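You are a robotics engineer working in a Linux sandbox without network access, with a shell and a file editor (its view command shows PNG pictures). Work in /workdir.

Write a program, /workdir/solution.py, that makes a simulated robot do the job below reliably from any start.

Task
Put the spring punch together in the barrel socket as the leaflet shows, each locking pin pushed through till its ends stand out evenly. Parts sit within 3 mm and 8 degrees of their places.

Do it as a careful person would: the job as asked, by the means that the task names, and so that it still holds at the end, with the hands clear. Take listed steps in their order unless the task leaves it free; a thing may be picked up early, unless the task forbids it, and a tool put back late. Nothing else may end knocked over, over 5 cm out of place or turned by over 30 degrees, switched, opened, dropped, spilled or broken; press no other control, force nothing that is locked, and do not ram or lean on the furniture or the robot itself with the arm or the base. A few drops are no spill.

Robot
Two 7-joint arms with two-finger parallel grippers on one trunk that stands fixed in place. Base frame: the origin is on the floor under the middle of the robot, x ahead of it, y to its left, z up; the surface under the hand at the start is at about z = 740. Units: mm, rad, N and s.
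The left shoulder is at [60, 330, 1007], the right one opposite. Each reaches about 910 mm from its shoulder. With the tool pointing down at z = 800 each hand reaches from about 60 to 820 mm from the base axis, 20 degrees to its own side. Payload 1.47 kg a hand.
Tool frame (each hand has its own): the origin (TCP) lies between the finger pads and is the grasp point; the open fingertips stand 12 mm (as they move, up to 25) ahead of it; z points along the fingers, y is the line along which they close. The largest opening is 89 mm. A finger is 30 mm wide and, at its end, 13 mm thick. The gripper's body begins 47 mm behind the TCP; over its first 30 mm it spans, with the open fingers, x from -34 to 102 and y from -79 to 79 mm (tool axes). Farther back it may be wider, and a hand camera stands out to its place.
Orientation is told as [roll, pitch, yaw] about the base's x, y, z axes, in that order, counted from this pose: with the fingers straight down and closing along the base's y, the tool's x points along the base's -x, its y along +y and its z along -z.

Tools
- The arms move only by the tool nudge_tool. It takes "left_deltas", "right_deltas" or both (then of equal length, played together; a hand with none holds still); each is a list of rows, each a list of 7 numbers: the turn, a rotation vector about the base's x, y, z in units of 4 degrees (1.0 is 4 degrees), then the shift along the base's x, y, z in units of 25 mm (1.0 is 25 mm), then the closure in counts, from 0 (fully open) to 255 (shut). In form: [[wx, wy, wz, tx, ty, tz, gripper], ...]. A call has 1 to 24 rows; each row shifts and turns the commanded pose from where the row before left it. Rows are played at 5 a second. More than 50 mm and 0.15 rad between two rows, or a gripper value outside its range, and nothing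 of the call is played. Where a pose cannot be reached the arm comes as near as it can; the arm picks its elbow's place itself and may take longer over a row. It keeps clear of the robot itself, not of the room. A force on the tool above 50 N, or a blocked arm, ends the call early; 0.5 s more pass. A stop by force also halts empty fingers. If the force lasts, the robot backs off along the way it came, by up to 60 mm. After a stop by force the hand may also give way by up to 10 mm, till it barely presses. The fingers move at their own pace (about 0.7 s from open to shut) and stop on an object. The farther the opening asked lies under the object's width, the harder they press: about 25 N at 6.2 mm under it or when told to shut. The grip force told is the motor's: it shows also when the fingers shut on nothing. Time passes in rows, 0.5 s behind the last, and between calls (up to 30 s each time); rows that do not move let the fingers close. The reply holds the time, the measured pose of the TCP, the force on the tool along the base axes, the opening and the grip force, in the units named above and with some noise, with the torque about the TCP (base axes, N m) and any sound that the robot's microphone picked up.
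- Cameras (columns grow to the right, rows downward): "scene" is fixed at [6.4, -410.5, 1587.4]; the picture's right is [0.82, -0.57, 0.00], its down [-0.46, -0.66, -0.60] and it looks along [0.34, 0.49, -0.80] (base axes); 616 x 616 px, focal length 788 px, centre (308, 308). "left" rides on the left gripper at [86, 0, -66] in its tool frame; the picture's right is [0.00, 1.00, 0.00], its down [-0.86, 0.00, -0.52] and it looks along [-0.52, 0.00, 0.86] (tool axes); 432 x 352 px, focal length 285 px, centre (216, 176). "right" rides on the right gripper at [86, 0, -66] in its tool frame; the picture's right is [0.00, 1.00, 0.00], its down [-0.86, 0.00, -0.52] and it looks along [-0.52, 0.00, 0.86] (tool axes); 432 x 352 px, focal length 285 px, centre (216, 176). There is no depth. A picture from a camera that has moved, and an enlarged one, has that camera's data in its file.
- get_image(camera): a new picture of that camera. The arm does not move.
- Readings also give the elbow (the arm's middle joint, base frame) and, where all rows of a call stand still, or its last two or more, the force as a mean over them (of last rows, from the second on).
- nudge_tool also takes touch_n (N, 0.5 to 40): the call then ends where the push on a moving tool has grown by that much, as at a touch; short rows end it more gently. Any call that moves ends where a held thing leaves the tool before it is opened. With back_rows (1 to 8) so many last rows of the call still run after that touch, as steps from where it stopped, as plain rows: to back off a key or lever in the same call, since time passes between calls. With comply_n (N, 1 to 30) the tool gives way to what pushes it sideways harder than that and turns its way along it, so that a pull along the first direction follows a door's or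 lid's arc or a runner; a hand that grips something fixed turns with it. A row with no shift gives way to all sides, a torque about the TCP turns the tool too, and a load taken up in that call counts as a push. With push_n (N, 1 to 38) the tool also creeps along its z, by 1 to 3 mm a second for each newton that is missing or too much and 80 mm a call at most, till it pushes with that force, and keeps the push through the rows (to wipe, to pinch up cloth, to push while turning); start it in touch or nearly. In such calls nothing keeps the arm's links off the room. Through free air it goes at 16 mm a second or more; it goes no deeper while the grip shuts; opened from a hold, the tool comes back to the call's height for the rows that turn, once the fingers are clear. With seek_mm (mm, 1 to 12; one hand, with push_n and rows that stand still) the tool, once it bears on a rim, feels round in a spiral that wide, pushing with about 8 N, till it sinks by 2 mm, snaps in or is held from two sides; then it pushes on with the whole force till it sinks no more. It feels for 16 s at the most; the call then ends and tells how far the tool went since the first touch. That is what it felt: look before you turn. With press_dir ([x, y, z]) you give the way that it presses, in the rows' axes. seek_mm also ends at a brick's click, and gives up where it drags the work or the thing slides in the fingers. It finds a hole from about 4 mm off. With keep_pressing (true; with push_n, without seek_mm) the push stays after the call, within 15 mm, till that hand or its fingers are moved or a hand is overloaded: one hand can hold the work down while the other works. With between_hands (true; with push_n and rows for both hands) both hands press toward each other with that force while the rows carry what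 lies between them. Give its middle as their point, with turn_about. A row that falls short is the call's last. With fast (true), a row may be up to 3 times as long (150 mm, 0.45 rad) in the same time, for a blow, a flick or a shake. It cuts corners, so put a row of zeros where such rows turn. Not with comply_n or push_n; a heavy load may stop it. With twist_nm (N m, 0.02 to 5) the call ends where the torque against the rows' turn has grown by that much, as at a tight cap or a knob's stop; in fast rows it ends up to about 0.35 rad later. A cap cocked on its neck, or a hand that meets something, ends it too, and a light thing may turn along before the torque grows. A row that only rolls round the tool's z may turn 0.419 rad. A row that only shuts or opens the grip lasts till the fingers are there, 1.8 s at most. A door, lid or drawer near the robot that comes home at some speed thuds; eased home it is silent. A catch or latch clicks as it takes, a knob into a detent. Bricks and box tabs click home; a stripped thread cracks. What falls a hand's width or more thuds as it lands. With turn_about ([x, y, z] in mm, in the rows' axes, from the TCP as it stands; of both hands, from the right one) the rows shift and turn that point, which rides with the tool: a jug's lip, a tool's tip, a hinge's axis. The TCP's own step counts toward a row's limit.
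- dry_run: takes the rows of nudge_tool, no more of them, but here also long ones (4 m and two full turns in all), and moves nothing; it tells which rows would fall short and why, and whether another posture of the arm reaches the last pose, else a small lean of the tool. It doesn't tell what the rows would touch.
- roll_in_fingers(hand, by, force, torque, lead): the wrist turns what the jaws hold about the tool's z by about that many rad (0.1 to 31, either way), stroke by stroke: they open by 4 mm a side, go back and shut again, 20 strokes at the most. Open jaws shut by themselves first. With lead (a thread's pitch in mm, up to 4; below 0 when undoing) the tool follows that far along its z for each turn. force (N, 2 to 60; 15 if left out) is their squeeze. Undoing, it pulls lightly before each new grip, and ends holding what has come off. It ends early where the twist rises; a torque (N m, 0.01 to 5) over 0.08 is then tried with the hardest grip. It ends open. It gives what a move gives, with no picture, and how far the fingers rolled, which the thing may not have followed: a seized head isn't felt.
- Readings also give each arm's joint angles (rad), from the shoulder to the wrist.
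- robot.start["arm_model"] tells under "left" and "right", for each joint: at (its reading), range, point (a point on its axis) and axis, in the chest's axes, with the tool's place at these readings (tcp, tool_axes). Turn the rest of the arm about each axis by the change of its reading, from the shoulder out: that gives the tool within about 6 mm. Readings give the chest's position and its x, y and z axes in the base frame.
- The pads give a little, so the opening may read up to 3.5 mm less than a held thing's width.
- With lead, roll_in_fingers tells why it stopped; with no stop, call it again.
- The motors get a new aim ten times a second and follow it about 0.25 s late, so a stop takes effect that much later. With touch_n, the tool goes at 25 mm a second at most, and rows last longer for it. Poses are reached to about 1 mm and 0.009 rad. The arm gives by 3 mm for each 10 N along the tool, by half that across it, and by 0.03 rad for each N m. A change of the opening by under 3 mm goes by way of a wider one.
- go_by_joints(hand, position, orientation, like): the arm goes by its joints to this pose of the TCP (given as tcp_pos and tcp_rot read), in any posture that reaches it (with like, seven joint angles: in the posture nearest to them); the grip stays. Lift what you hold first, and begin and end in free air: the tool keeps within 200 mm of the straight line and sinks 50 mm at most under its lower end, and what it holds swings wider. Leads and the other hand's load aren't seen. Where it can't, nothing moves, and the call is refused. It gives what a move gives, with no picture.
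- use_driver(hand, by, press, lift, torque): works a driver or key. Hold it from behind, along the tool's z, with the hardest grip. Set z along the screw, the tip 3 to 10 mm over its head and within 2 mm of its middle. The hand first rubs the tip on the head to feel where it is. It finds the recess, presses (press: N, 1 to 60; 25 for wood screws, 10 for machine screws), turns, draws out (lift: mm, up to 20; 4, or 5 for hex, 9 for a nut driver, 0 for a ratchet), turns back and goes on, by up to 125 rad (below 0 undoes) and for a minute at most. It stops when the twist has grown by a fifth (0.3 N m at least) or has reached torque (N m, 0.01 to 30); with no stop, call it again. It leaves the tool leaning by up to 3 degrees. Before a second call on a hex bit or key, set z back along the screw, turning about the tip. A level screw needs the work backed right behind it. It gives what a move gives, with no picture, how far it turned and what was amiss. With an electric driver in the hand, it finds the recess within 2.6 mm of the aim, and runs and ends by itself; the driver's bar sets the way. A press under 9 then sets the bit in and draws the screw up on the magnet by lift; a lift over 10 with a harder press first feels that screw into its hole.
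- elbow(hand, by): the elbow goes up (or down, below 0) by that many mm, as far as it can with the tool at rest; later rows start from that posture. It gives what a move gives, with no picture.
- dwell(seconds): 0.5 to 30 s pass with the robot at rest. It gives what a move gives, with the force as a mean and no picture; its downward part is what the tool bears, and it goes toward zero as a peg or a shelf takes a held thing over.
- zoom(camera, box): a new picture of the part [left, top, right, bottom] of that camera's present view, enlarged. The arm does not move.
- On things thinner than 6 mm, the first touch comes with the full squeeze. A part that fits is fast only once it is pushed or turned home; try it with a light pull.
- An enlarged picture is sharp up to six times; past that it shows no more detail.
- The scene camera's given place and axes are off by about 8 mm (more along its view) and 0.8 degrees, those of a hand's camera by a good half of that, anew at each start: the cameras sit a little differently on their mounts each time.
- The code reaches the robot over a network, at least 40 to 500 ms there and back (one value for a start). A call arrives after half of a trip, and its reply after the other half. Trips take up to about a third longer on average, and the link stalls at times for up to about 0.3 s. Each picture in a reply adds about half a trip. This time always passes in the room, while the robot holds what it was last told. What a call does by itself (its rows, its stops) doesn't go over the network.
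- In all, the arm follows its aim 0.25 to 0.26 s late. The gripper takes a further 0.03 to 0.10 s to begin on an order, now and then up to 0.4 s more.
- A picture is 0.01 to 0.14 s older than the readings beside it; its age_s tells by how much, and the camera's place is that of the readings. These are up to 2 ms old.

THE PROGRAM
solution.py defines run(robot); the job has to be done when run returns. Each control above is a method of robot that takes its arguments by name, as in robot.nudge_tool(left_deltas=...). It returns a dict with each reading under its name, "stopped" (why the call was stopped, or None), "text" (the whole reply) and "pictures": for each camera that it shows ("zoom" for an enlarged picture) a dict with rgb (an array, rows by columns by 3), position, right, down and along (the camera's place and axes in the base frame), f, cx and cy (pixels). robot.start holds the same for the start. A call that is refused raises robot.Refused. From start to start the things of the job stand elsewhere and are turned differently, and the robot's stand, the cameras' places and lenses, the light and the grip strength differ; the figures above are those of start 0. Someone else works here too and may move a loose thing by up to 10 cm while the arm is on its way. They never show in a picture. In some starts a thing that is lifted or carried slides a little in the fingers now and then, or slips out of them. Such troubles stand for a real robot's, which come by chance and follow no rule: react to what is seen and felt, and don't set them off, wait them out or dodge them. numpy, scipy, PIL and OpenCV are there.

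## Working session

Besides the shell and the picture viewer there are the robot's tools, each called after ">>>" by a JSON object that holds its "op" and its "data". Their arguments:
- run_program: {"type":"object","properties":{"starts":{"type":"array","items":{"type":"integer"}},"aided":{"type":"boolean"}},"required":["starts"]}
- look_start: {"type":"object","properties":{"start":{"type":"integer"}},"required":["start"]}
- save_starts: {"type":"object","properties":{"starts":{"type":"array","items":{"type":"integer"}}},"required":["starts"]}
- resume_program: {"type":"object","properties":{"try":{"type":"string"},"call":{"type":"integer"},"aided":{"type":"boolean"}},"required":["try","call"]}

Start 0 reads:
time_s: 0.0
left_tcp_pos: [439.8, 148.9, 1044.7]
left_tcp_rot: [0.0, 0.0, -0.001]
left_force: [0.3, 0.2, -0.5]
left_wrist_torque: [0.03, -0.01, 0.0]
left_grip_width: 89.1
left_grip_force: 0.1
left_joint angles: [0.703, -0.204, -0.23, 2.033, -0.049, 1.309, -2.651]
left_elbow: [57.1, 345.1, 1302.1]
right_tcp_pos: [410.7, -211.8, 1022.6]
right_tcp_rot: [0.001, -0.001, -0.001]
right_force: [0.6, 0.1, -0.2]
right_wrist_torque: [0.01, -0.01, 0.0]
right_grip_width: 88.8
right_grip_force: 0.0
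right_joint angles: [1.374, -0.6, -0.834, 2.222, -0.442, 1.37, -2.412]
right_elbow: [69.9, -470.7, 1269.3]
chest position: [0.1, -0.7, 1007.3]
chest axes: [[1.0, -0.0002, 0.0], [0.0002, 1.0, 0.0], [0.0, 0.0, 1.0]]
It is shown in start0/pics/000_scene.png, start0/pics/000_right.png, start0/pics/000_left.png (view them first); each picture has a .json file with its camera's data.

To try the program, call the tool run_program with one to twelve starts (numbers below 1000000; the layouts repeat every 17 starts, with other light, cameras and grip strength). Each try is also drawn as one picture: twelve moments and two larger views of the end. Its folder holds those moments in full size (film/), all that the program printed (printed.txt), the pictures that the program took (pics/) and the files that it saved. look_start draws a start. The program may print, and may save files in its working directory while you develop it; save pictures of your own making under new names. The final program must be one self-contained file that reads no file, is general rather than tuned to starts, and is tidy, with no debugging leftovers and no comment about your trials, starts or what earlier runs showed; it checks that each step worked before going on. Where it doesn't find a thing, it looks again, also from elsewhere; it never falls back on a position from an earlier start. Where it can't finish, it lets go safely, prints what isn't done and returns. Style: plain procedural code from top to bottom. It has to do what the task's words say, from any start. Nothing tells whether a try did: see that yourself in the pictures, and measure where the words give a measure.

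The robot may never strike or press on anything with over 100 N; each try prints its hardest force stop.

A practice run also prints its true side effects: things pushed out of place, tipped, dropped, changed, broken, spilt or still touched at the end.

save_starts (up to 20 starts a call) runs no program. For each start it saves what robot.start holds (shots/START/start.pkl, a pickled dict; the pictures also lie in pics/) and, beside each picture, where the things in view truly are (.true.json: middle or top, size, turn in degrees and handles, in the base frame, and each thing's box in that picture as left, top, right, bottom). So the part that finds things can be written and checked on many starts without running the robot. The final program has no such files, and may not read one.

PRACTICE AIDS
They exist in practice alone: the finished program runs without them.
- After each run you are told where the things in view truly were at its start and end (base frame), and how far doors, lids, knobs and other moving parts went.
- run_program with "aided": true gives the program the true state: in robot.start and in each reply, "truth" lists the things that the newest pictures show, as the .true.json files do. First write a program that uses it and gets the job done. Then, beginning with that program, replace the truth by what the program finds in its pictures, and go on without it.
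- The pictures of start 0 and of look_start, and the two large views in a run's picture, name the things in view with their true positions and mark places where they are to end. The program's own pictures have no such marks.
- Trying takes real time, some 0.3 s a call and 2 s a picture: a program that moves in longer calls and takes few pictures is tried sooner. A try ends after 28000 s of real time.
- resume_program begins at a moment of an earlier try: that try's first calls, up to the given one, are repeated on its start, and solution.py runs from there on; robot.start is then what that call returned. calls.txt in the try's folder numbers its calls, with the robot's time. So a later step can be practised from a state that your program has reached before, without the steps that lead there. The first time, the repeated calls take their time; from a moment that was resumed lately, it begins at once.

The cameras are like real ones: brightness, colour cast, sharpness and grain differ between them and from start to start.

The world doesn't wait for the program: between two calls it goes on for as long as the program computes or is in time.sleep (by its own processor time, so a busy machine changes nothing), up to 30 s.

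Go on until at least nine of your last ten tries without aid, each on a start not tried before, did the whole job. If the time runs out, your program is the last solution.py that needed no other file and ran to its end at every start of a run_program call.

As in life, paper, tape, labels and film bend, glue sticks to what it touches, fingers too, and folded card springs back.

```bash
cd /workdir; ls -laR . | head -50; cat start0/pics/*.json; nproc; free -g
```

```text
.:
total 16
drwxr-xr-x  4 agent agent 4096 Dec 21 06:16 .
drwxr-xr-x 22 root  root  4096 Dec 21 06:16 ..
drwxr-xr-x  2 agent agent 4096 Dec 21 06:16 pics
drwxr-xr-x  3 agent agent 4096 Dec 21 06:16 start0

./pics:
total 8
drwxr-xr-x 2 agent agent 4096 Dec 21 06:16 .
drwxr-xr-x 4 agent agent 4096 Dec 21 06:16 ..

./start0:
total 12
drwxr-xr-x 3 agent agent 4096 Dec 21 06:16 .
drwxr-xr-x 4 agent agent 4096 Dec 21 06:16 ..
drwxr-xr-x 2 agent agent 4096 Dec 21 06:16 pics

./start0/pics:
total 860
drwxr-xr-x 2 agent agent   4096 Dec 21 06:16 .
drwxr-xr-x 3 agent agent   4096 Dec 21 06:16 ..
-rw-r--r-- 1 agent agent    195 Jan  1  1970 000_left.json
-rw-r--r-- 1 agent agent 182045 Jan  1  1970 000_left.png
-rw-r--r-- 1 agent agent    192 Jan  1  1970 000_right.json
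-rw-r--r-- 1 agent agent 184112 Jan  1  1970 000_right.png
-rw-r--r-- 1 agent agent    192 Jan  1  1970 000_scene.json
-rw-r--r-- 1 agent agent 489360 Jan  1  1970 000_scene.png
{"position": [351.1, 146.6, 1108.9], "right": [0.0005, 1.0, -0.0003], "down": [0.8558, -0.0003, 0.5173], "along": [0.5173, -0.0005, -0.8558], "f": 285.1, "cx": 216.0, "cy": 176.0, "age_s": 0.091}{"position": [325.7, -210.3, 1088.5], "right": [0.0003, 1.0, 0.0015], "down": [0.8559, -0.001, 0.5172], "along": [0.5172, 0.0011, -0.856], "f": 285.1, "cx": 216.0, "cy": 176.0, "age_s": 0.095}{"position": [6.4, -410.5, 1587.4], "right": [0.8201, -0.5723, 0.0], "down": [-0.4584, -0.6569, -0.5987], "along": [0.3426, 0.491, -0.801], "f": 787.5, "cx": 308.0, "cy": 308.0, "age_s": 0.11}2
               total        used        free      shared  buff/cache   available
Mem:               3           0           3           0           0           3
Swap:              0           0           0
```

View /workdir/start0/pics/000_scene.png

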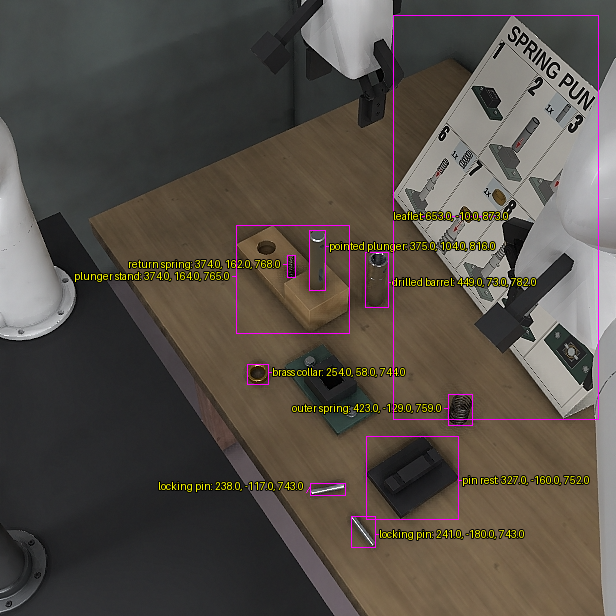

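View /workdir/start0/pics/000_right.png

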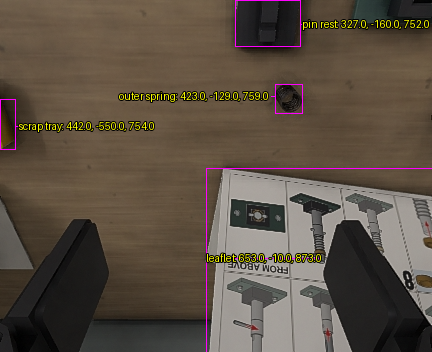

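View /workdir/start0/pics/000_left.png

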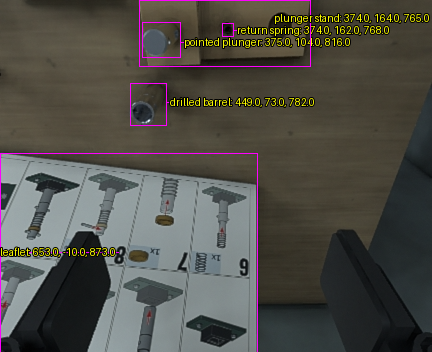

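>>> {"op": "save_starts", "data": {"starts": [0,1,2,3,4,5,6,7,8,9,10,11,12,13,14,15,16]}}

```text
shots/0: start.pkl, pics/000_scene.true.json, pics/000_right.true.json, pics/000_left.true.json
shots/1: start.pkl, pics/000_scene.true.json, pics/000_right.true.json, pics/000_left.true.json
shots/2: start.pkl, pics/000_scene.true.json, pics/000_right.true.json, pics/000_left.true.json
shots/3: start.pkl, pics/000_scene.true.json, pics/000_right.true.json, pics/000_left.true.json
shots/4: start.pkl, pics/000_scene.true.json, pics/000_right.true.json, pics/000_left.true.json
shots/5: start.pkl, pics/000_scene.true.json, pics/000_right.true.json, pics/000_left.true.json
shots/6: start.pkl, pics/000_scene.true.json, pics/000_right.true.json, pics/000_left.true.json
shots/7: start.pkl, pics/000_scene.true.json, pics/000_right.true.json, pics/000_left.true.json
shots/8: start.pkl, pics/000_scene.true.json, pics/000_right.true.json, pics/000_left.true.json
shots/9: start.pkl, pics/000_scene.true.json, pics/000_right.true.json, pics/000_left.true.json
shots/10: start.pkl, pics/000_scene.true.json, pics/000_right.true.json, pics/000_left.true.json
shots/11: start.pkl, pics/000_scene.true.json, pics/000_right.true.json, pics/000_left.true.json
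shots/12: start.pkl, pics/000_scene.true.json, pics/000_right.true.json, pics/000_left.true.json
shots/13: start.pkl, pics/000_scene.true.json, pics/000_right.true.json, pics/000_left.true.json
shots/14: start.pkl, pics/000_scene.true.json, pics/000_right.true.json, pics/000_left.true.json
shots/15: start.pkl, pics/000_scene.true.json, pics/000_right.true.json, pics/000_left.true.json
shots/16: start.pkl, pics/000_scene.true.json, pics/000_right.true.json, pics/000_left.true.json
```

```bash
cd /workdir; ls shots/0 shots/0/pics; cat shots/0/pics/000_scene.true.json; echo; python3 -c "
import pickle
d=pickle.load(open('shots/0/start.pkl','rb'))
for k,v in d.items():
    if k=='pictures':
        for c,p in v.items(): print(c,{a:(b if a!='rgb' else b.shape) for a,b in p.items()})
    else: print(k,v)
"; python3 --version; python3 -c "import cv2,scipy,numpy;print(cv2.__version__,scipy.__version__,numpy.__version__)"; pip list 2>/dev/null
```

```text
shots/0:
pics
start.pkl

shots/0/pics:
000_left.json
000_left.png
000_left.true.json
000_right.json
000_right.png
000_right.true.json
000_scene.json
000_scene.png
000_scene.true.json
{"time_s": 0.0, "things": [{"name": "drilled barrel", "centre": [449.0, 73.0, 782.0], "size": [25.0, 25.0, 85.0], "yaw": -78.0, "tilt": 0, "foot_top_z": [740.0, 825.0], "box": [365, 252, 388, 307]}, {"name": "return spring", "centre": [374.0, 162.0, 768.0], "size": [10.0, 10.0, 48.0], "yaw": -88.0, "tilt": 0, "foot_top_z": [744.0, 792.0], "box": [287, 255, 295, 277]}, {"name": "pointed plunger", "centre": [375.0, 104.0, 816.0], "size": [18.0, 18.0, 140.0], "yaw": -88.0, "tilt": 0, "foot_top_z": [746.0, 886.0], "box": [309, 230, 325, 290]}, {"name": "locking pin", "centre": [241.0, -180.0, 743.0], "size": [40.0, 6.0, 6.0], "yaw": -90.0, "tilt": 0,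 "foot_top_z": [740.0, 746.0], "box": [351, 516, 375, 547]}, {"name": "outer spring", "centre": [423.0, -129.0, 759.0], "size": [24.0, 24.0, 38.0], "yaw": 65.0, "tilt": 0, "foot_top_z": [740.0, 778.0], "box": [448, 394, 472, 425]}, {"name": "brass collar", "centre": [254.0, 58.0, 744.0], "size": [26.0, 26.0, 8.0], "yaw": -128.0, "tilt": 0, "foot_top_z": [740.0, 748.0], "box": [247, 364, 268, 384]}, {"name": "locking pin", "centre": [238.0, -117.0, 743.0], "size": [40.0, 6.0, 6.0], "yaw": 158.0, "tilt": 0, "foot_top_z": [740.0, 746.0], "box": [310, 483, 345, 495]}, {"name": "pin rest", "centre": [327.0, -160.0, 752.0], "size": [64.0, 84.0, 24.0], "yaw": -90.0, "tilt": 0, "foot_top_z": [740.0, 764.0], "box": [366, 436, 458, 519]}, {"name": "plunger stand", "centre": [374.0, 164.0, 765.0], "size": [176.0, 64.0, 50.0], "yaw": -88.0, "tilt": 0, "foot_top_z": [740.0, 790.0], "box": [236, 225, 349, 333]}, {"name": "leaflet", "centre": [653.0, -10.0, 873.0], "size": [420.0, 193.0, 265.0], "yaw": -99.0, "tilt": 0, "foot_top_z": [740.0, 1005.0], "box": [393, 15, 598, 419]}, {"name": "scrap tray", "centre": [442.0, -550.0, 754.0], "size": [140.0, 90.0, 28.0], "yaw": -90.0, "tilt": 0, "foot_top_z": [740.0, 768.0]}]}
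stopped None
text time_s: 0.0
left_tcp_pos: [439.8, 148.9, 1044.7]
left_tcp_rot: [0.0, 0.0, -0.001]
left_force: [0.3, 0.2, -0.5]
left_wrist_torque: [0.03, -0.01, 0.0]
left_grip_width: 89.1
left_grip_force: 0.1
left_joint angles: [0.703, -0.204, -0.23, 2.033, -0.049, 1.309, -2.651]
left_elbow: [57.1, 345.1, 1302.1]
right_tcp_pos: [410.7, -211.8, 1022.6]
right_tcp_rot: [0.001, -0.001, -0.001]
right_force: [0.6, 0.1, -0.2]
right_wrist_torque: [0.01, -0.01, 0.0]
right_grip_width: 88.8
right_grip_force: 0.0
right_joint angles: [1.374, -0.6, -0.834, 2.222, -0.442, 1.37, -2.412]
right_elbow: [69.9, -470.7, 1269.3]
chest position: [0.1, -0.7, 1007.3]
chest axes: [[1.0, -0.0002, 0.0], [0.0002, 1.0, 0.0], [0.0, 0.0, 1.0]]
time_s 0.0
left_tcp_pos [439.8, 148.9, 1044.7]
left_tcp_rot [0.0, 0.0, -0.001]
left_force [0.3, 0.2, -0.5]
left_wrist_torque [0.03, -0.01, 0.0]
left_grip_width 89.1
left_grip_force 0.1
left_joint angles [0.703, -0.204, -0.23, 2.033, -0.049, 1.309, -2.651]
left_elbow [57.1, 345.1, 1302.1]
right_tcp_pos [410.7, -211.8, 1022.6]
right_tcp_rot [0.001, -0.001, -0.001]
right_force [0.6, 0.1, -0.2]
right_wrist_torque [0.01, -0.01, 0.0]
right_grip_width 88.8
right_grip_force 0.0
right_joint angles [1.374, -0.6, -0.834, 2.222, -0.442, 1.37, -2.412]
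right_elbow [69.9, -470.7, 1269.3]
chest position [0.1, -0.7, 1007.3]
chest axes [[1.0, -0.0002, 0.0], [0.0002, 1.0, 0.0], [0.0, 0.0, 1.0]]
scene {'position': array([   6.4, -410.5, 1587.4]), 'right': array([ 0.8201, -0.5723,  0.    ]), 'down': array([-0.4584, -0.6569, -0.5987]), 'along': array([ 0.3426,  0.491 , -0.801 ]), 'f': 787.5, 'cx': 308.0, 'cy': 308.0, 'age_s': 0.11, 'rgb': (616, 616, 3)}
right {'position': array([ 325.7, -210.3, 1088.5]), 'right': array([3.0e-04, 1.0e+00, 1.5e-03]), 'down': array([ 0.8559, -0.001 ,  0.5172]), 'along': array([ 0.5172,  0.0011, -0.856 ]), 'f': 285.1, 'cx': 216.0, 'cy': 176.0, 'age_s': 0.095, 'rgb': (352, 432, 3)}
left {'position': array([ 351.1,  146.6, 1108.9]), 'right': array([ 5.e-04,  1.e+00, -3.e-04]), 'down': array([ 8.558e-01, -3.000e-04,  5.173e-01]), 'along': array([ 5.173e-01, -5.000e-04, -8.558e-01]), 'f': 285.1, 'cx': 216.0, 'cy': 176.0, 'age_s': 0.091, 'rgb': (352, 432, 3)}
Python 3.13.15
4.12.0 1.16.1 2.3.5
```

```bash
cd /workdir; python3 -c "
from PIL import Image
for k,(a,b) in enumerate([(0,6),(6,12),(12,17)]):
    W=Image.new('RGB',(616*3,616*2))
    for i,s in enumerate(range(a,b)):
        W.paste(Image.open(f'shots/{s}/pics/000_scene.png'),((i%3)*616,(i//3)*616))
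    W.save(f'/tmp/sc{k}.png')
"
```

```text
(no output)
```

View /tmp/sc0.png

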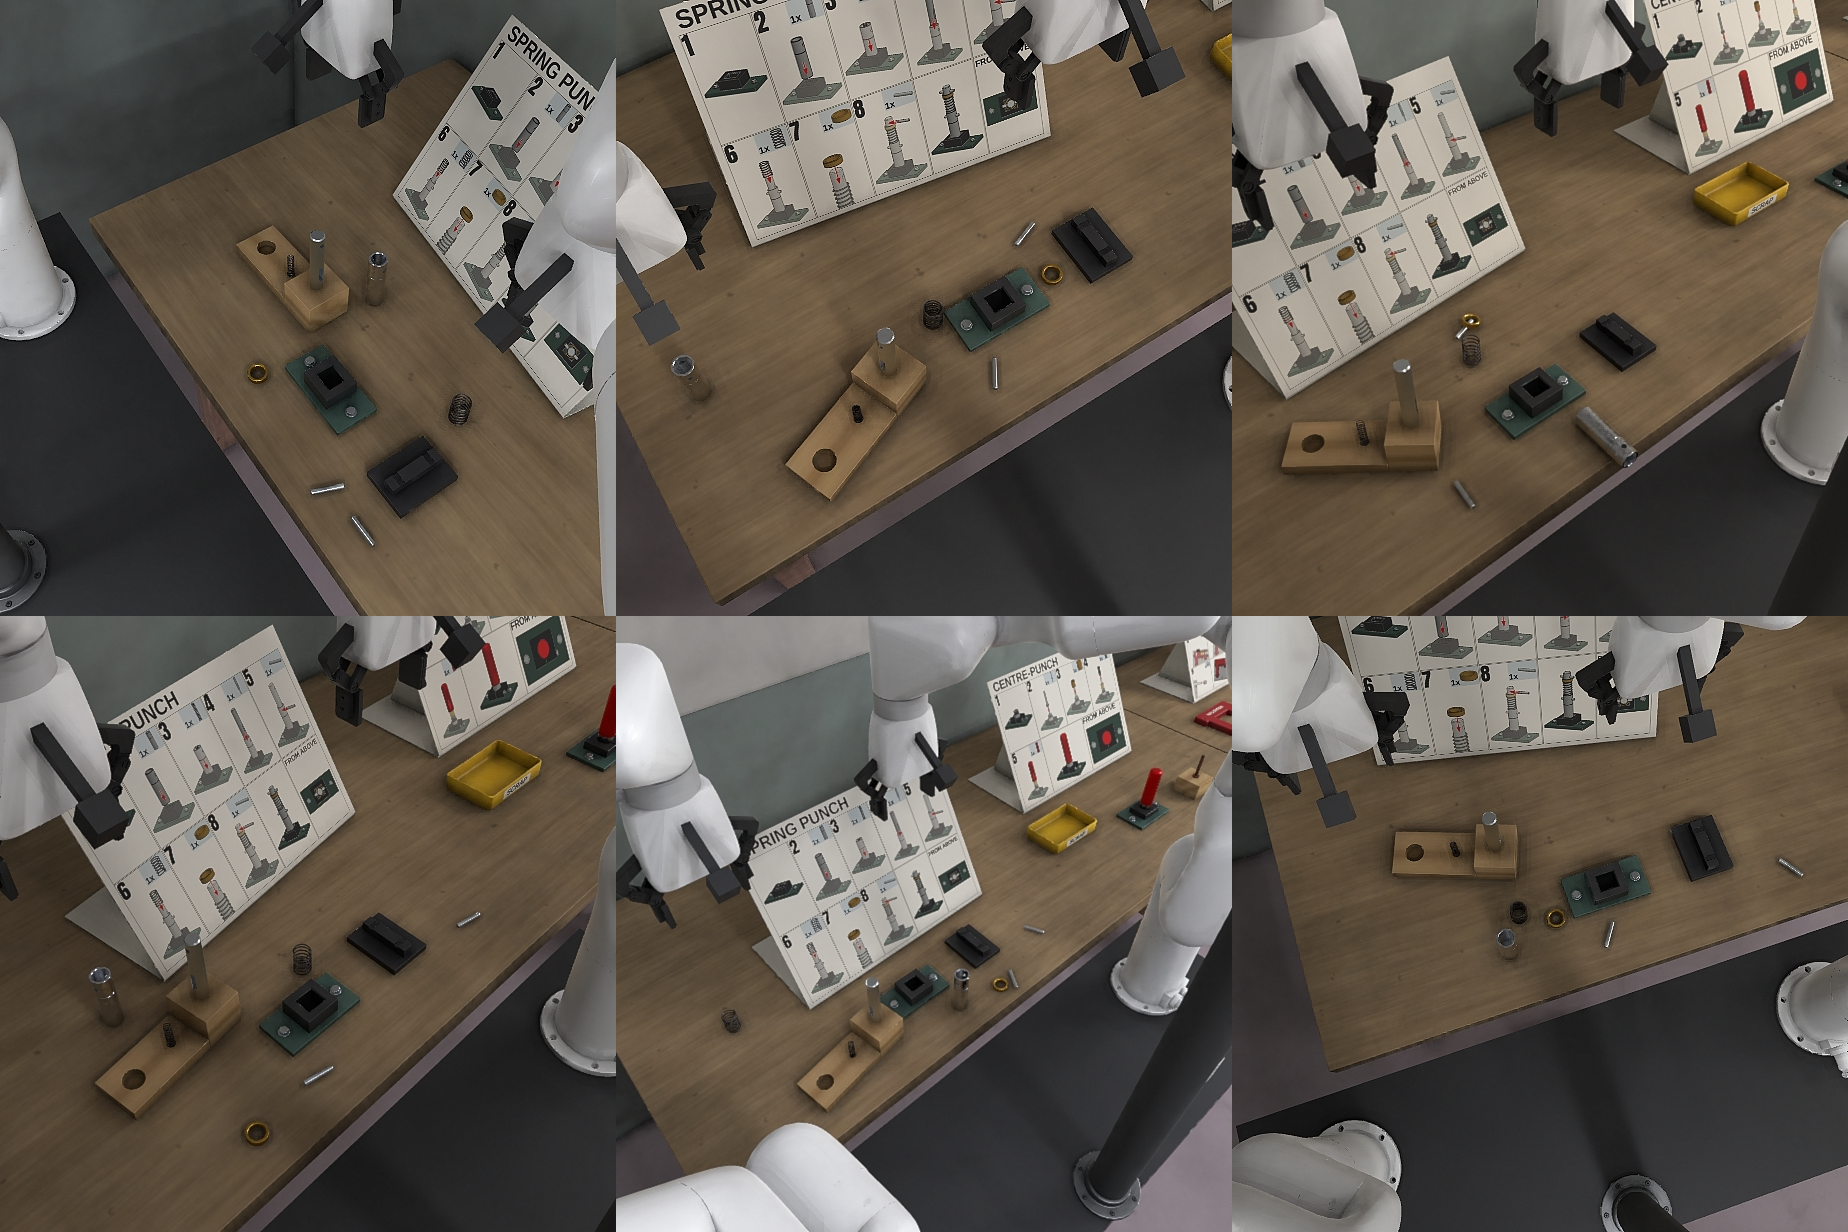

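```bash
cd /workdir; python3 -c "
import pickle,json
d=pickle.load(open('shots/0/start.pkl','rb'))
print(d.keys())
for s in range(17):
    d=pickle.load(open(f'shots/{s}/start.pkl','rb'))
    t=json.load(open(f'shots/{s}/pics/000_scene.true.json'))
    print(s,d['left_tcp_pos'],d['right_tcp_pos'],d['chest position'],d['pictures']['scene']['position'],d['pictures']['scene']['f'],d['pictures']['left']['f'])
    print('   ','; '.join(f\"{x['name'].split()[-1] if 'spring' not in x['name'] else x['name'][:3]+'spr'} {x['centre'][0]:.0f},{x['centre'][1]:.0f},{x['centre'][2]:.0f} y{x['yaw']:.0f}\" for x in sorted(t['things'],key=lambda x:x['name'])))
"
```

```text
dict_keys(['stopped', 'text', 'time_s', 'left_tcp_pos', 'left_tcp_rot', 'left_force', 'left_wrist_torque', 'left_grip_width', 'left_grip_force', 'left_joint angles', 'left_elbow', 'right_tcp_pos', 'right_tcp_rot', 'right_force', 'right_wrist_torque', 'right_grip_width', 'right_grip_force', 'right_joint angles', 'right_elbow', 'chest position', 'chest axes', 'pictures'])
0 [439.8, 148.9, 1044.7] [410.7, -211.8, 1022.6] [0.1, -0.7, 1007.3] [   6.4 -410.5 1587.4] 787.5 285.1
    collar 254,58,744 y-128; barrel 449,73,782 y-78; leaflet 653,-10,873 y-99; pin 241,-180,743 y-90; pin 238,-117,743 y158; outspr 423,-129,759 y65; rest 327,-160,752 y-90; stand 374,164,765 y-88; plunger 375,104,816 y-88; retspr 374,162,768 y-88; tray 442,-550,754 y-90
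1 [404.4, 225.0, 1031.9] [352.4, -169.2, 1106.8] [0.4, 0.2, 1007.3] [  -5.7  194.5 1678. ] 846.2 285.1
    collar 320,-193,744 y68; barrel 412,240,782 y-179; leaflet 615,-118,873 y-98; pin 385,-199,743 y111; pin 249,-62,743 y-32; outspr 346,-37,759 y70; rest 327,-260,752 y-90; stand 282,104,765 y-69; plunger 304,48,816 y-69; retspr 283,102,768 y-69
2 [381.9, 81.3, 1105.2] [397.5, -235.9, 1068.6] [0.3, 0.3, 1007.4] [-164.7  277.8 1473.4] 764.4 285.1
    collar 481,-128,747 y143; barrel 216,-134,753 y-91; leaflet 633,-68,873 y-84; pin 477,-115,743 y112; pin 262,38,743 y-5; outspr 426,-90,759 y-4; rest 327,-260,752 y-90; stand 387,92,765 y-127; plunger 351,45,816 y-127; retspr 386,91,768 y-127
3 [377.8, 105.5, 1104.1] [372.4, -273.7, 1086.4] [0.8, 0.9, 1007.7] [-106.2  291.9 1516.7] 776.3 285.1
    collar 243,43,744 y90; barrel 482,63,782 y-71; leaflet 608,-210,873 y-82; pin 277,-370,743 y80; pin 248,-55,743 y-101; outspr 375,-154,759 y-125; rest 327,-260,752 y-90; stand 394,43,765 y-82; plunger 402,-16,816 y-82; retspr 394,41,768 y-82
4 [392.6, 243.7, 1083.6] [450.0, -107.2, 1031.2] [0.9, 0.2, 1007.0] [-152.6  374.1 1559.3] 581.0 285.1
    collar 229,-135,744 y99; barrel 247,-54,782 y-76; leaflet 506,-61,873 y-89; pin 280,-280,743 y-154; pin 224,-162,743 y151; outspr 461,262,759 y112; rest 327,-160,752 y-90; stand 280,149,765 y-80; plunger 290,90,816 y-80; retspr 280,147,768 y-80
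5 [436.3, 155.1, 1065.8] [427.1, -179.1, 1028.8] [0.6, -1.3, 1007.7] [  50.    56.4 1698.6] 705.4 285.1
    collar 295,-28,744 y-14; barrel 271,49,782 y78; leaflet 654,-77,873 y-103; pin 260,-370,743 y33; pin 250,-91,743 y-34; outspr 315,20,759 y-83; rest 327,-260,752 y-90; stand 430,79,765 y-110; plunger 409,22,816 y-110; retspr 429,77,768 y-110
6 [405.0, 224.5, 1085.8] [379.1, -99.8, 1064.6] [0.2, -0.6, 1007.1] [ 150.4 -696.8 1338.2] 712.3 285.1
    collar 226,-63,744 y-71; barrel 288,93,782 y26; leaflet 558,-109,873 y-86; pin 306,25,751 y-19; pin 396,-78,743 y44; outspr 429,160,759 y-172; rest 327,-160,752 y-90; stand 354,216,765 y-99; plunger 346,157,816 y-99; retspr 354,214,768 y-99
7 [400.5, 231.7, 1063.5] [374.7, -109.8, 1069.3] [0.2, -0.2, 1006.7] [  12.1  141.4 1711. ] 760.6 285.1
    collar 452,174,744 y122; barrel 226,98,782 y-25; leaflet 564,-175,873 y-93; pin 393,-68,743 y-170; pin 389,43,743 y-20; outspr 237,-114,759 y-57; rest 327,-210,752 y-90; stand 365,166,765 y-76; plunger 380,108,816 y-76; retspr 366,164,768 y-76
8 [367.7, 135.9, 1085.5] [352.0, -172.0, 1095.7] [-0.2, 0.0, 1005.5] [  -7.   297.2 1614.4] 719.9 285.1
    collar 320,-189,744 y-18; barrel 501,97,782 y-69; leaflet 611,-239,873 y-82; pin 279,74,743 y-112; pin 233,-101,743 y-30; outspr 374,-181,759 y3; rest 327,-260,752 y-90; stand 362,112,765 y-91; plunger 361,52,816 y-91; retspr 362,110,768 y-91
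9 [445.6, 123.7, 1043.6] [423.8, -184.6, 1023.0] [-0.3, -0.3, 1006.3] [ -33.3 -180.  1687.4] 695.3 285.1
    collar 255,-8,744 y26; barrel 267,147,782 y180; leaflet 615,-23,873 y-91; pin 411,-304,743 y141; pin 222,-155,743 y140; outspr 450,36,759 y124; rest 327,-260,752 y-90; stand 342,42,765 y-91; plunger 341,-18,816 y-91; retspr 342,40,768 y-91
10 [432.6, 164.0, 1033.5] [423.7, -187.1, 1077.3] [0.4, -0.5, 1006.5] [ 125.2 -805.4 1322.3] 836.6 285.1
    collar 415,-176,744 y78; barrel 385,-91,782 y10; leaflet 593,-208,873 y-93; pin 259,49,743 y6; pin 266,3,743 y-57; outspr 245,110,759 y-22; rest 327,-260,752 y-90; stand 377,72,765 y-90; plunger 377,12,816 y-90; retspr 377,70,768 y-90
11 [384.5, 74.1, 1063.5] [402.7, -225.5, 1053.1] [-0.2, -1.6, 1006.5] [ 238.3 -766.8 1330.6] 707.6 285.1
    collar 294,222,744 y-145; barrel 219,-157,782 y125; leaflet 608,-41,873 y-80; pin 370,-343,743 y26; pin 409,-125,743 y-90; outspr 283,120,759 y-144; rest 327,-260,752 y-90; stand 404,75,765 y-83; plunger 411,16,816 y-83; retspr 404,73,768 y-83
12 [433.8, 159.7, 1015.1] [359.7, -155.2, 1087.3] [0.5, 0.4, 1007.7] [  48.6   69.5 1709.4] 737.1 285.1
    collar 427,-161,744 y-44; barrel 447,-49,782 y171; leaflet 589,86,873 y-87; pin 425,-245,743 y-1; pin 260,-74,743 y-115; outspr 244,130,759 y151; rest 327,-160,752 y-90; stand 391,126,765 y-119; plunger 361,73,816 y-119; retspr 390,124,768 y-119
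13 [428.3, 174.7, 1029.7] [410.5, -211.8, 1077.1] [0.3, -0.6, 1006.5] [-145.4  290.5 1518.6] 593.5 285.1
    collar 369,85,744 y-155; barrel 465,49,782 y-86; leaflet 671,45,873 y-77; pin 298,79,743 y155; pin 301,-232,743 y-163; outspr 428,-10,759 y62; rest 377,-160,752 y-90; stand 365,227,765 y-108; plunger 347,169,816 y-108; retspr 364,225,768 y-108
14 [430.0, 172.7, 1035.5] [431.2, -164.7, 1042.9] [-0.6, 0.4, 1007.3] [ 457.2  685.5 1339.7] 563.4 285.1
    collar 620,4,744 y35; barrel 498,96,782 y28; pin 549,165,743 y-139; pin 683,-79,743 y-5; outspr 495,44,759 y-85; rest 577,-110,752 y-90; stand 673,179,765 y-108; plunger 654,122,816 y-108; retspr 672,177,768 y-108
15 [371.2, 123.4, 1071.6] [431.5, -276.5, 1108.6] [-0.0, 0.1, 1005.7] [-206.9  320.7 1463.9] 846.2 285.1
    collar 462,-1,744 y-136; barrel 237,61,782 y130; leaflet 644,-190,873 y-83; pin 240,-82,743 y138; pin 423,-129,743 y130; outspr 471,-113,759 y146; rest 327,-260,752 y-90; stand 376,94,765 y-99; plunger 367,35,816 y-99; retspr 376,92,768 y-99
16 [395.9, 240.2, 1096.8] [447.4, -114.5, 1031.5] [1.1, -0.4, 1007.2] [ 291.4  749.7 1339.1] 695.5 285.1
    collar 543,321,744 y-19; barrel 387,87,782 y-21; leaflet 700,34,873 y-97; pin 461,-258,743 y-126; pin 513,104,743 y-123; outspr 524,-71,759 y108; rest 377,-160,752 y-90; stand 397,222,765 y-72; plunger 416,164,816 y-72; retspr 398,220,768 y-72
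```

View /tmp/sc1.png

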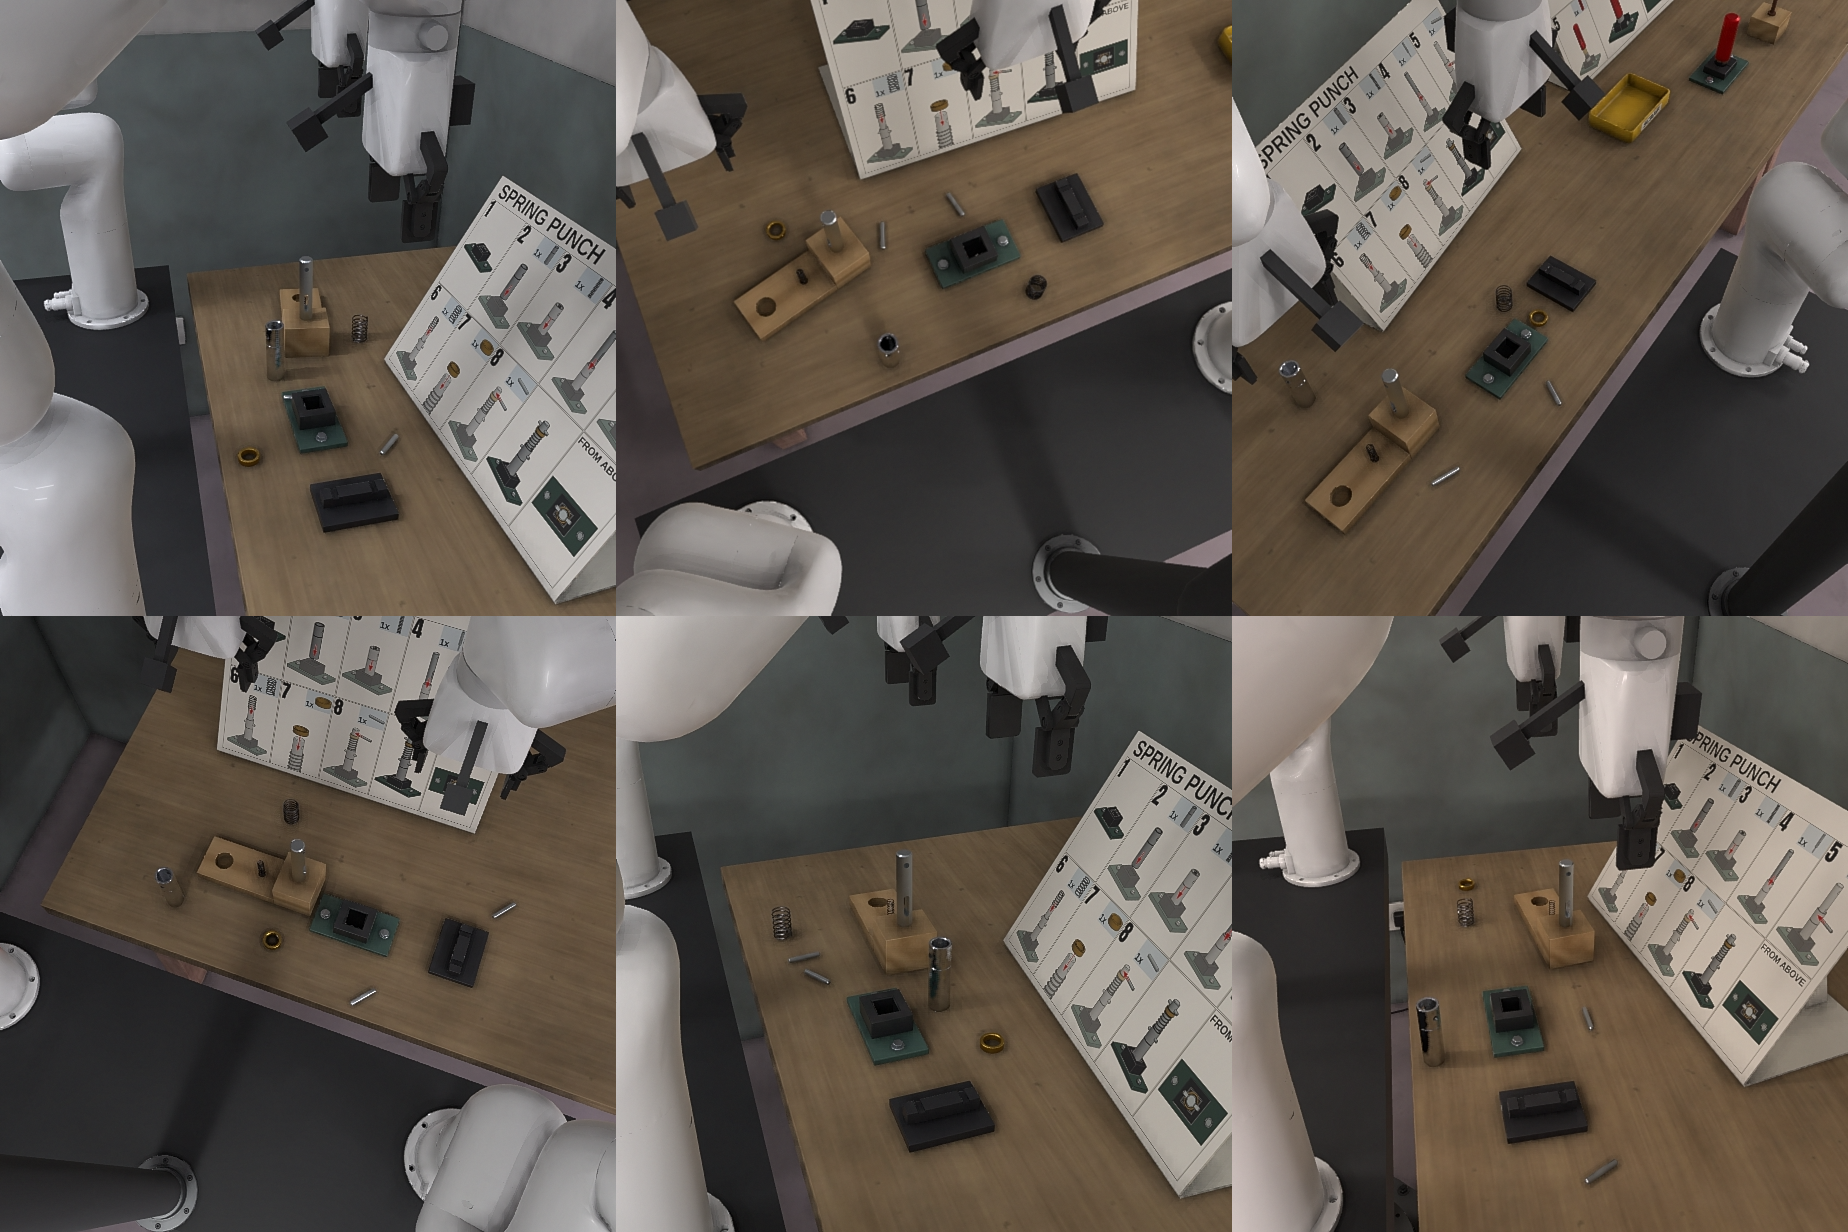

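View /tmp/sc2.png

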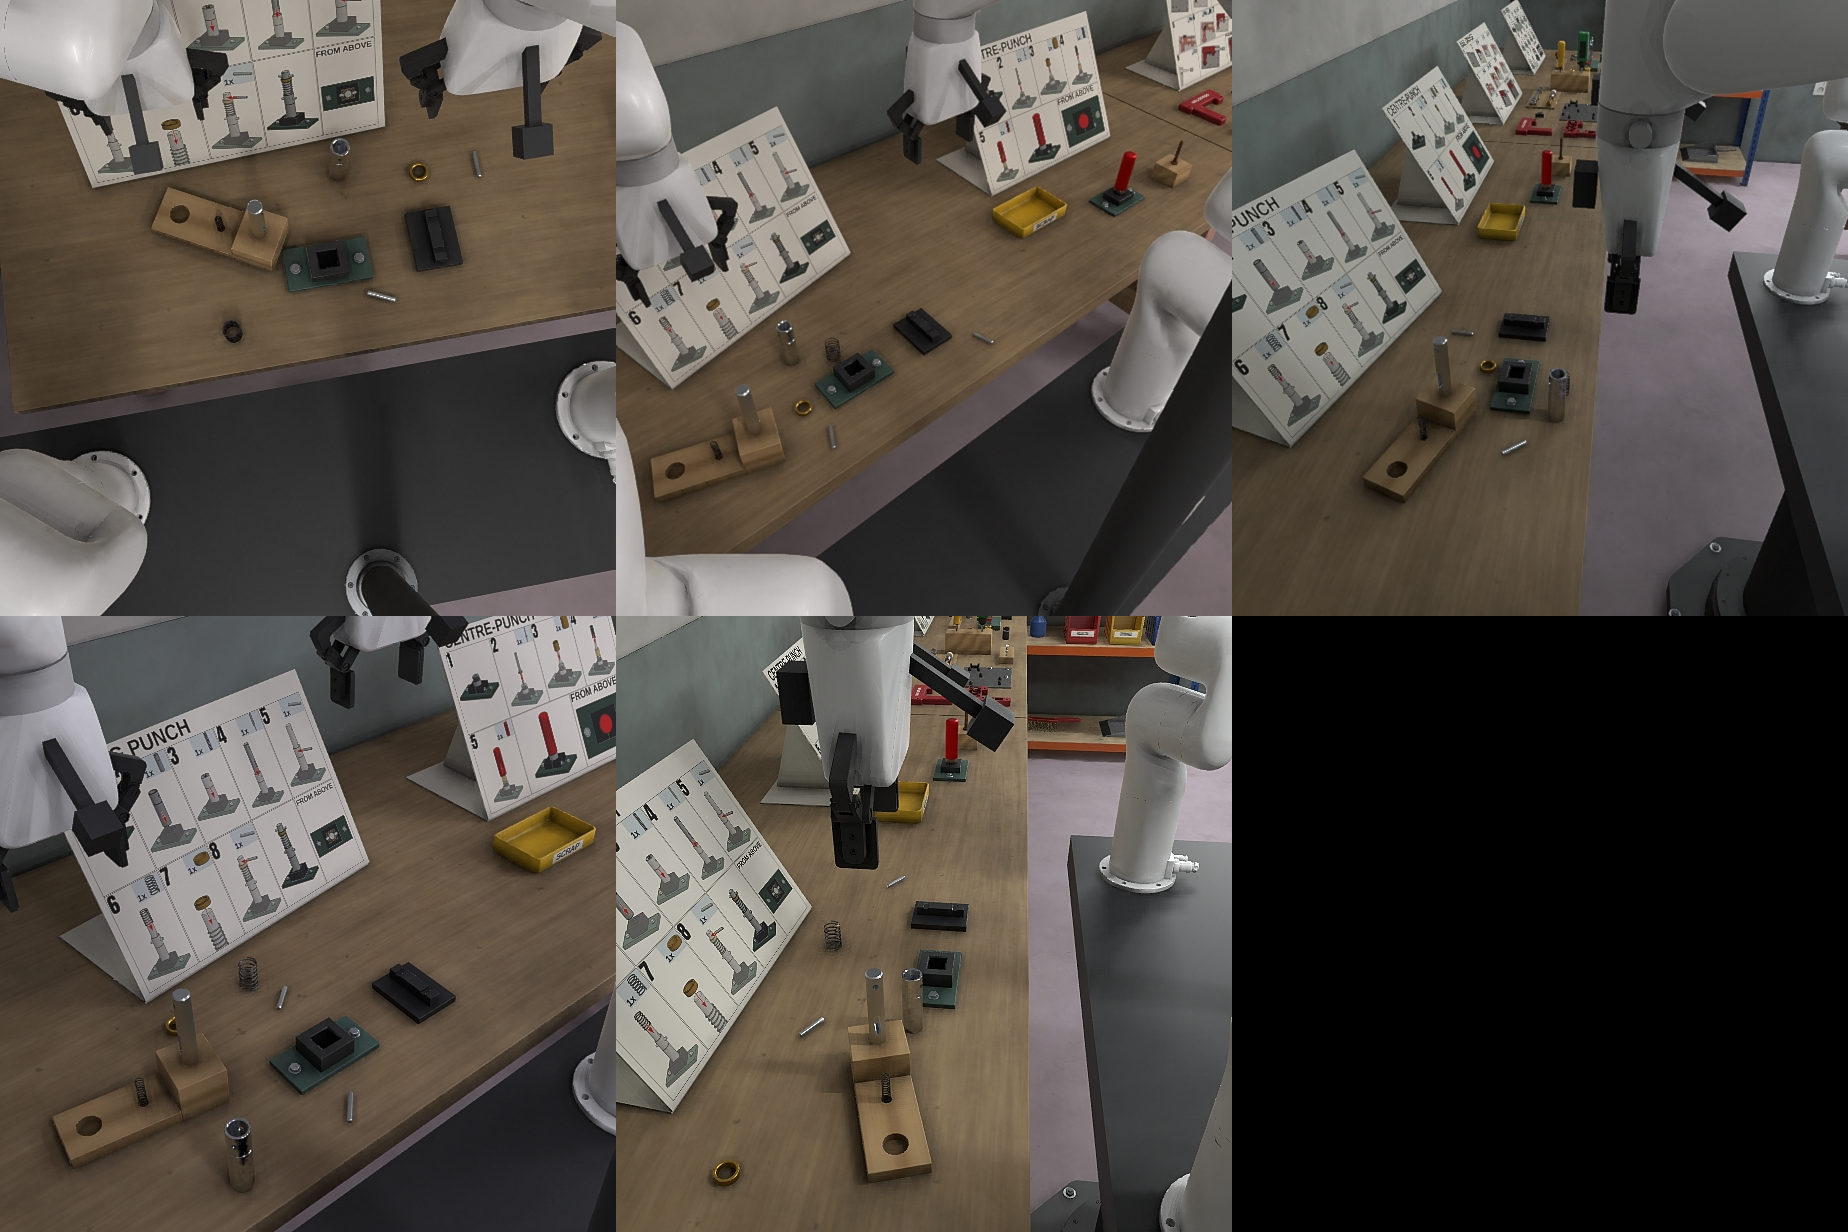

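```bash
cd /workdir; cat > solution.py <<'EOF'
import numpy as np, time
from PIL import Image
def run(robot):
    print(robot.start.keys())
    print(robot.start.get('arm_model'))
    print([m for m in dir(robot) if not m.startswith('_')])
    t=time.time()
    r=robot.nudge_tool(left_deltas=[[0,0,0,0,1,0,0]]*6,right_deltas=[[0,0,0,0,-1.5,0,0]]*6)
    print(r['text'],list(r['pictures'].keys()),time.time()-t)
    for i,b in enumerate([[40,0,240,200],[200,0,400,200],[300,0,500,200],[90,80,240,230],[180,70,330,220],[290,40,440,190]]):
        r=robot.zoom(camera='scene',box=b)
        p=r['pictures']['zoom']
        print(r['text'],{k:(v if k!='rgb' else v.shape) for k,v in p.items()})
        Image.fromarray(p['rgb']).save(f'z{i}.png')
EOF
```

```text
(no output)
```

>>> {"op": "run_program", "data": {"starts": [1], "aided": true}}

```text
start 1: the program ran to its end; ended at 6 s after 7 calls; force stops 0; side effects: none; picture: runs/002_start1/film.png
truly, at the start (base frame, mm): drilled barrel middle [412.0, 240.0, 782.0], turned -179.0 degrees; return spring middle [283.0, 102.0, 768.0], turned -69.0 degrees; pointed plunger middle [304.0, 48.0, 816.0], turned -69.0 degrees; locking pin middle [385.0, -199.0, 743.0], turned 111.0 degrees; outer spring middle [346.0, -37.0, 759.0], turned 70.0 degrees; brass collar middle [320.0, -193.0, 744.0], turned 68.0 degrees; locking pin middle [249.0, -62.0, 743.0], turned -32.0 degrees; plunger stand middle [282.0, 104.0, 765.0], turned -69.0 degrees; pin rest middle [327.0, -260.0, 752.0], turned -90.0 degrees; leaflet middle [615.0, -118.0, 873.0], turned -98.0 degrees
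truly, at the end (base frame, mm): drilled barrel middle [412.0, 240.0, 782.0], turned -179.0 degrees; return spring middle [283.0, 102.0, 768.0], turned -69.0 degrees; pointed plunger middle [304.0, 48.0, 816.0], turned -69.0 degrees; locking pin middle [385.0, -199.0, 743.0], turned 111.0 degrees; outer spring middle [346.0, -37.0, 759.0], turned 70.0 degrees; brass collar middle [320.0, -193.0, 744.0], turned 68.0 degrees; locking pin middle [249.0, -62.0, 743.0], turned -32.0 degrees; pin rest middle [327.0, -260.0, 752.0], turned -90.0 degrees; plunger stand middle [282.0, 104.0, 765.0], turned -69.0 degrees
ip_force: 0.1
left_joint angles: [0.518, -0.524, -0.522, 2.269, -0.255, 1.342, -3.026]
left_elbow: [-19.2, 405.3, 1282.3]
right_tcp_pos: [352.7, -395.8, 1106.8]
right_tcp_rot: [0.004, -0.001, 0.002]
right_force: [0.4, -0.2, -0.7]
right_wrist_torque: [-0.04, 0.01, -0.01]
right_grip_width: 88.6
right_grip_force: 0.0
right_joint angles: [0.855, -0.838, -0.632, 2.133, -0.457, 1.721, -2.817]
right_elbow: [-41.3, -489.1, 1234.2]
left joints allow a turn about the tool's z of: [1.047, -6.283]
right joints allow a turn about the tool's z of: [6.283, -1.222]
chest position: [0.4, 0.3, 1007.3]
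chest axes: [[1.0, 0.0, 0.0], [0.0, 1.0, -0.0001], [0.0, 0.0001, 1.0]] [] 0.9708037376403809
3.08 times; it has an f, cx and cy of its own {'position': array([  -5.7,  194.5, 1678. ]), 'right': array([-0.5264, -0.8502,  0.    ]), 'down': array([-0.7712,  0.4775, -0.421 ]), 'along': array([ 0.358 , -0.2216, -0.907 ]), 'f': 2606.4, 'cx': 825.4, 'cy': 948.6, 'age_s': 0.102, 'rgb': (616, 616, 3)}
3.08 times; it has an f, cx and cy of its own {'position': array([  -5.7,  194.5, 1678. ]), 'right': array([-0.5264, -0.8502,  0.    ]), 'down': array([-0.7712,  0.4775, -0.421 ]), 'along': array([ 0.358 , -0.2216, -0.907 ]), 'f': 2606.4, 'cx': 332.6, 'cy': 948.6, 'age_s': 0.072, 'rgb': (616, 616, 3)}
3.08 times; it has an f, cx and cy of its own {'position': array([  -5.7,  194.5, 1678. ]), 'right': array([-0.5264, -0.8502,  0.    ]), 'down': array([-0.7712,  0.4775, -0.421 ]), 'along': array([ 0.358 , -0.2216, -0.907 ]), 'f': 2606.4, 'cx': 24.6, 'cy': 948.6, 'age_s': 0.11, 'rgb': (616, 616, 3)}
4.11 times; it has an f, cx and cy of its own {'position': array([  -5.7,  194.5, 1678. ]), 'right': array([-0.5264, -0.8502,  0.    ]), 'down': array([-0.7712,  0.4775, -0.421 ]), 'along': array([ 0.358 , -0.2216, -0.907 ]), 'f': 3475.2, 'cx': 895.3, 'cy': 936.3, 'age_s': 0.073, 'rgb': (616, 616, 3)}
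4.11 times; it has an f, cx and cy of its own {'position': array([  -5.7,  194.5, 1678. ]), 'right': array([-0.5264, -0.8502,  0.    ]), 'down': array([-0.7712,  0.4775, -0.421 ]), 'along': array([ 0.358 , -0.2216, -0.907 ]), 'f': 3475.2, 'cx': 525.7, 'cy': 977.4, 'age_s': 0.051, 'rgb': (616, 616, 3)}
4.11 times; it has an f, cx and cy of its own {'position': array([  -5.7,  194.5, 1678. ]), 'right': array([-0.5264, -0.8502,  0.    ]), 'down': array([-0.7712,  0.4775, -0.421 ]), 'along': array([ 0.358 , -0.2216, -0.907 ]), 'f': 3475.2, 'cx': 73.9, 'cy': 1100.6, 'age_s': 0.078, 'rgb': (616, 616, 3)}
```

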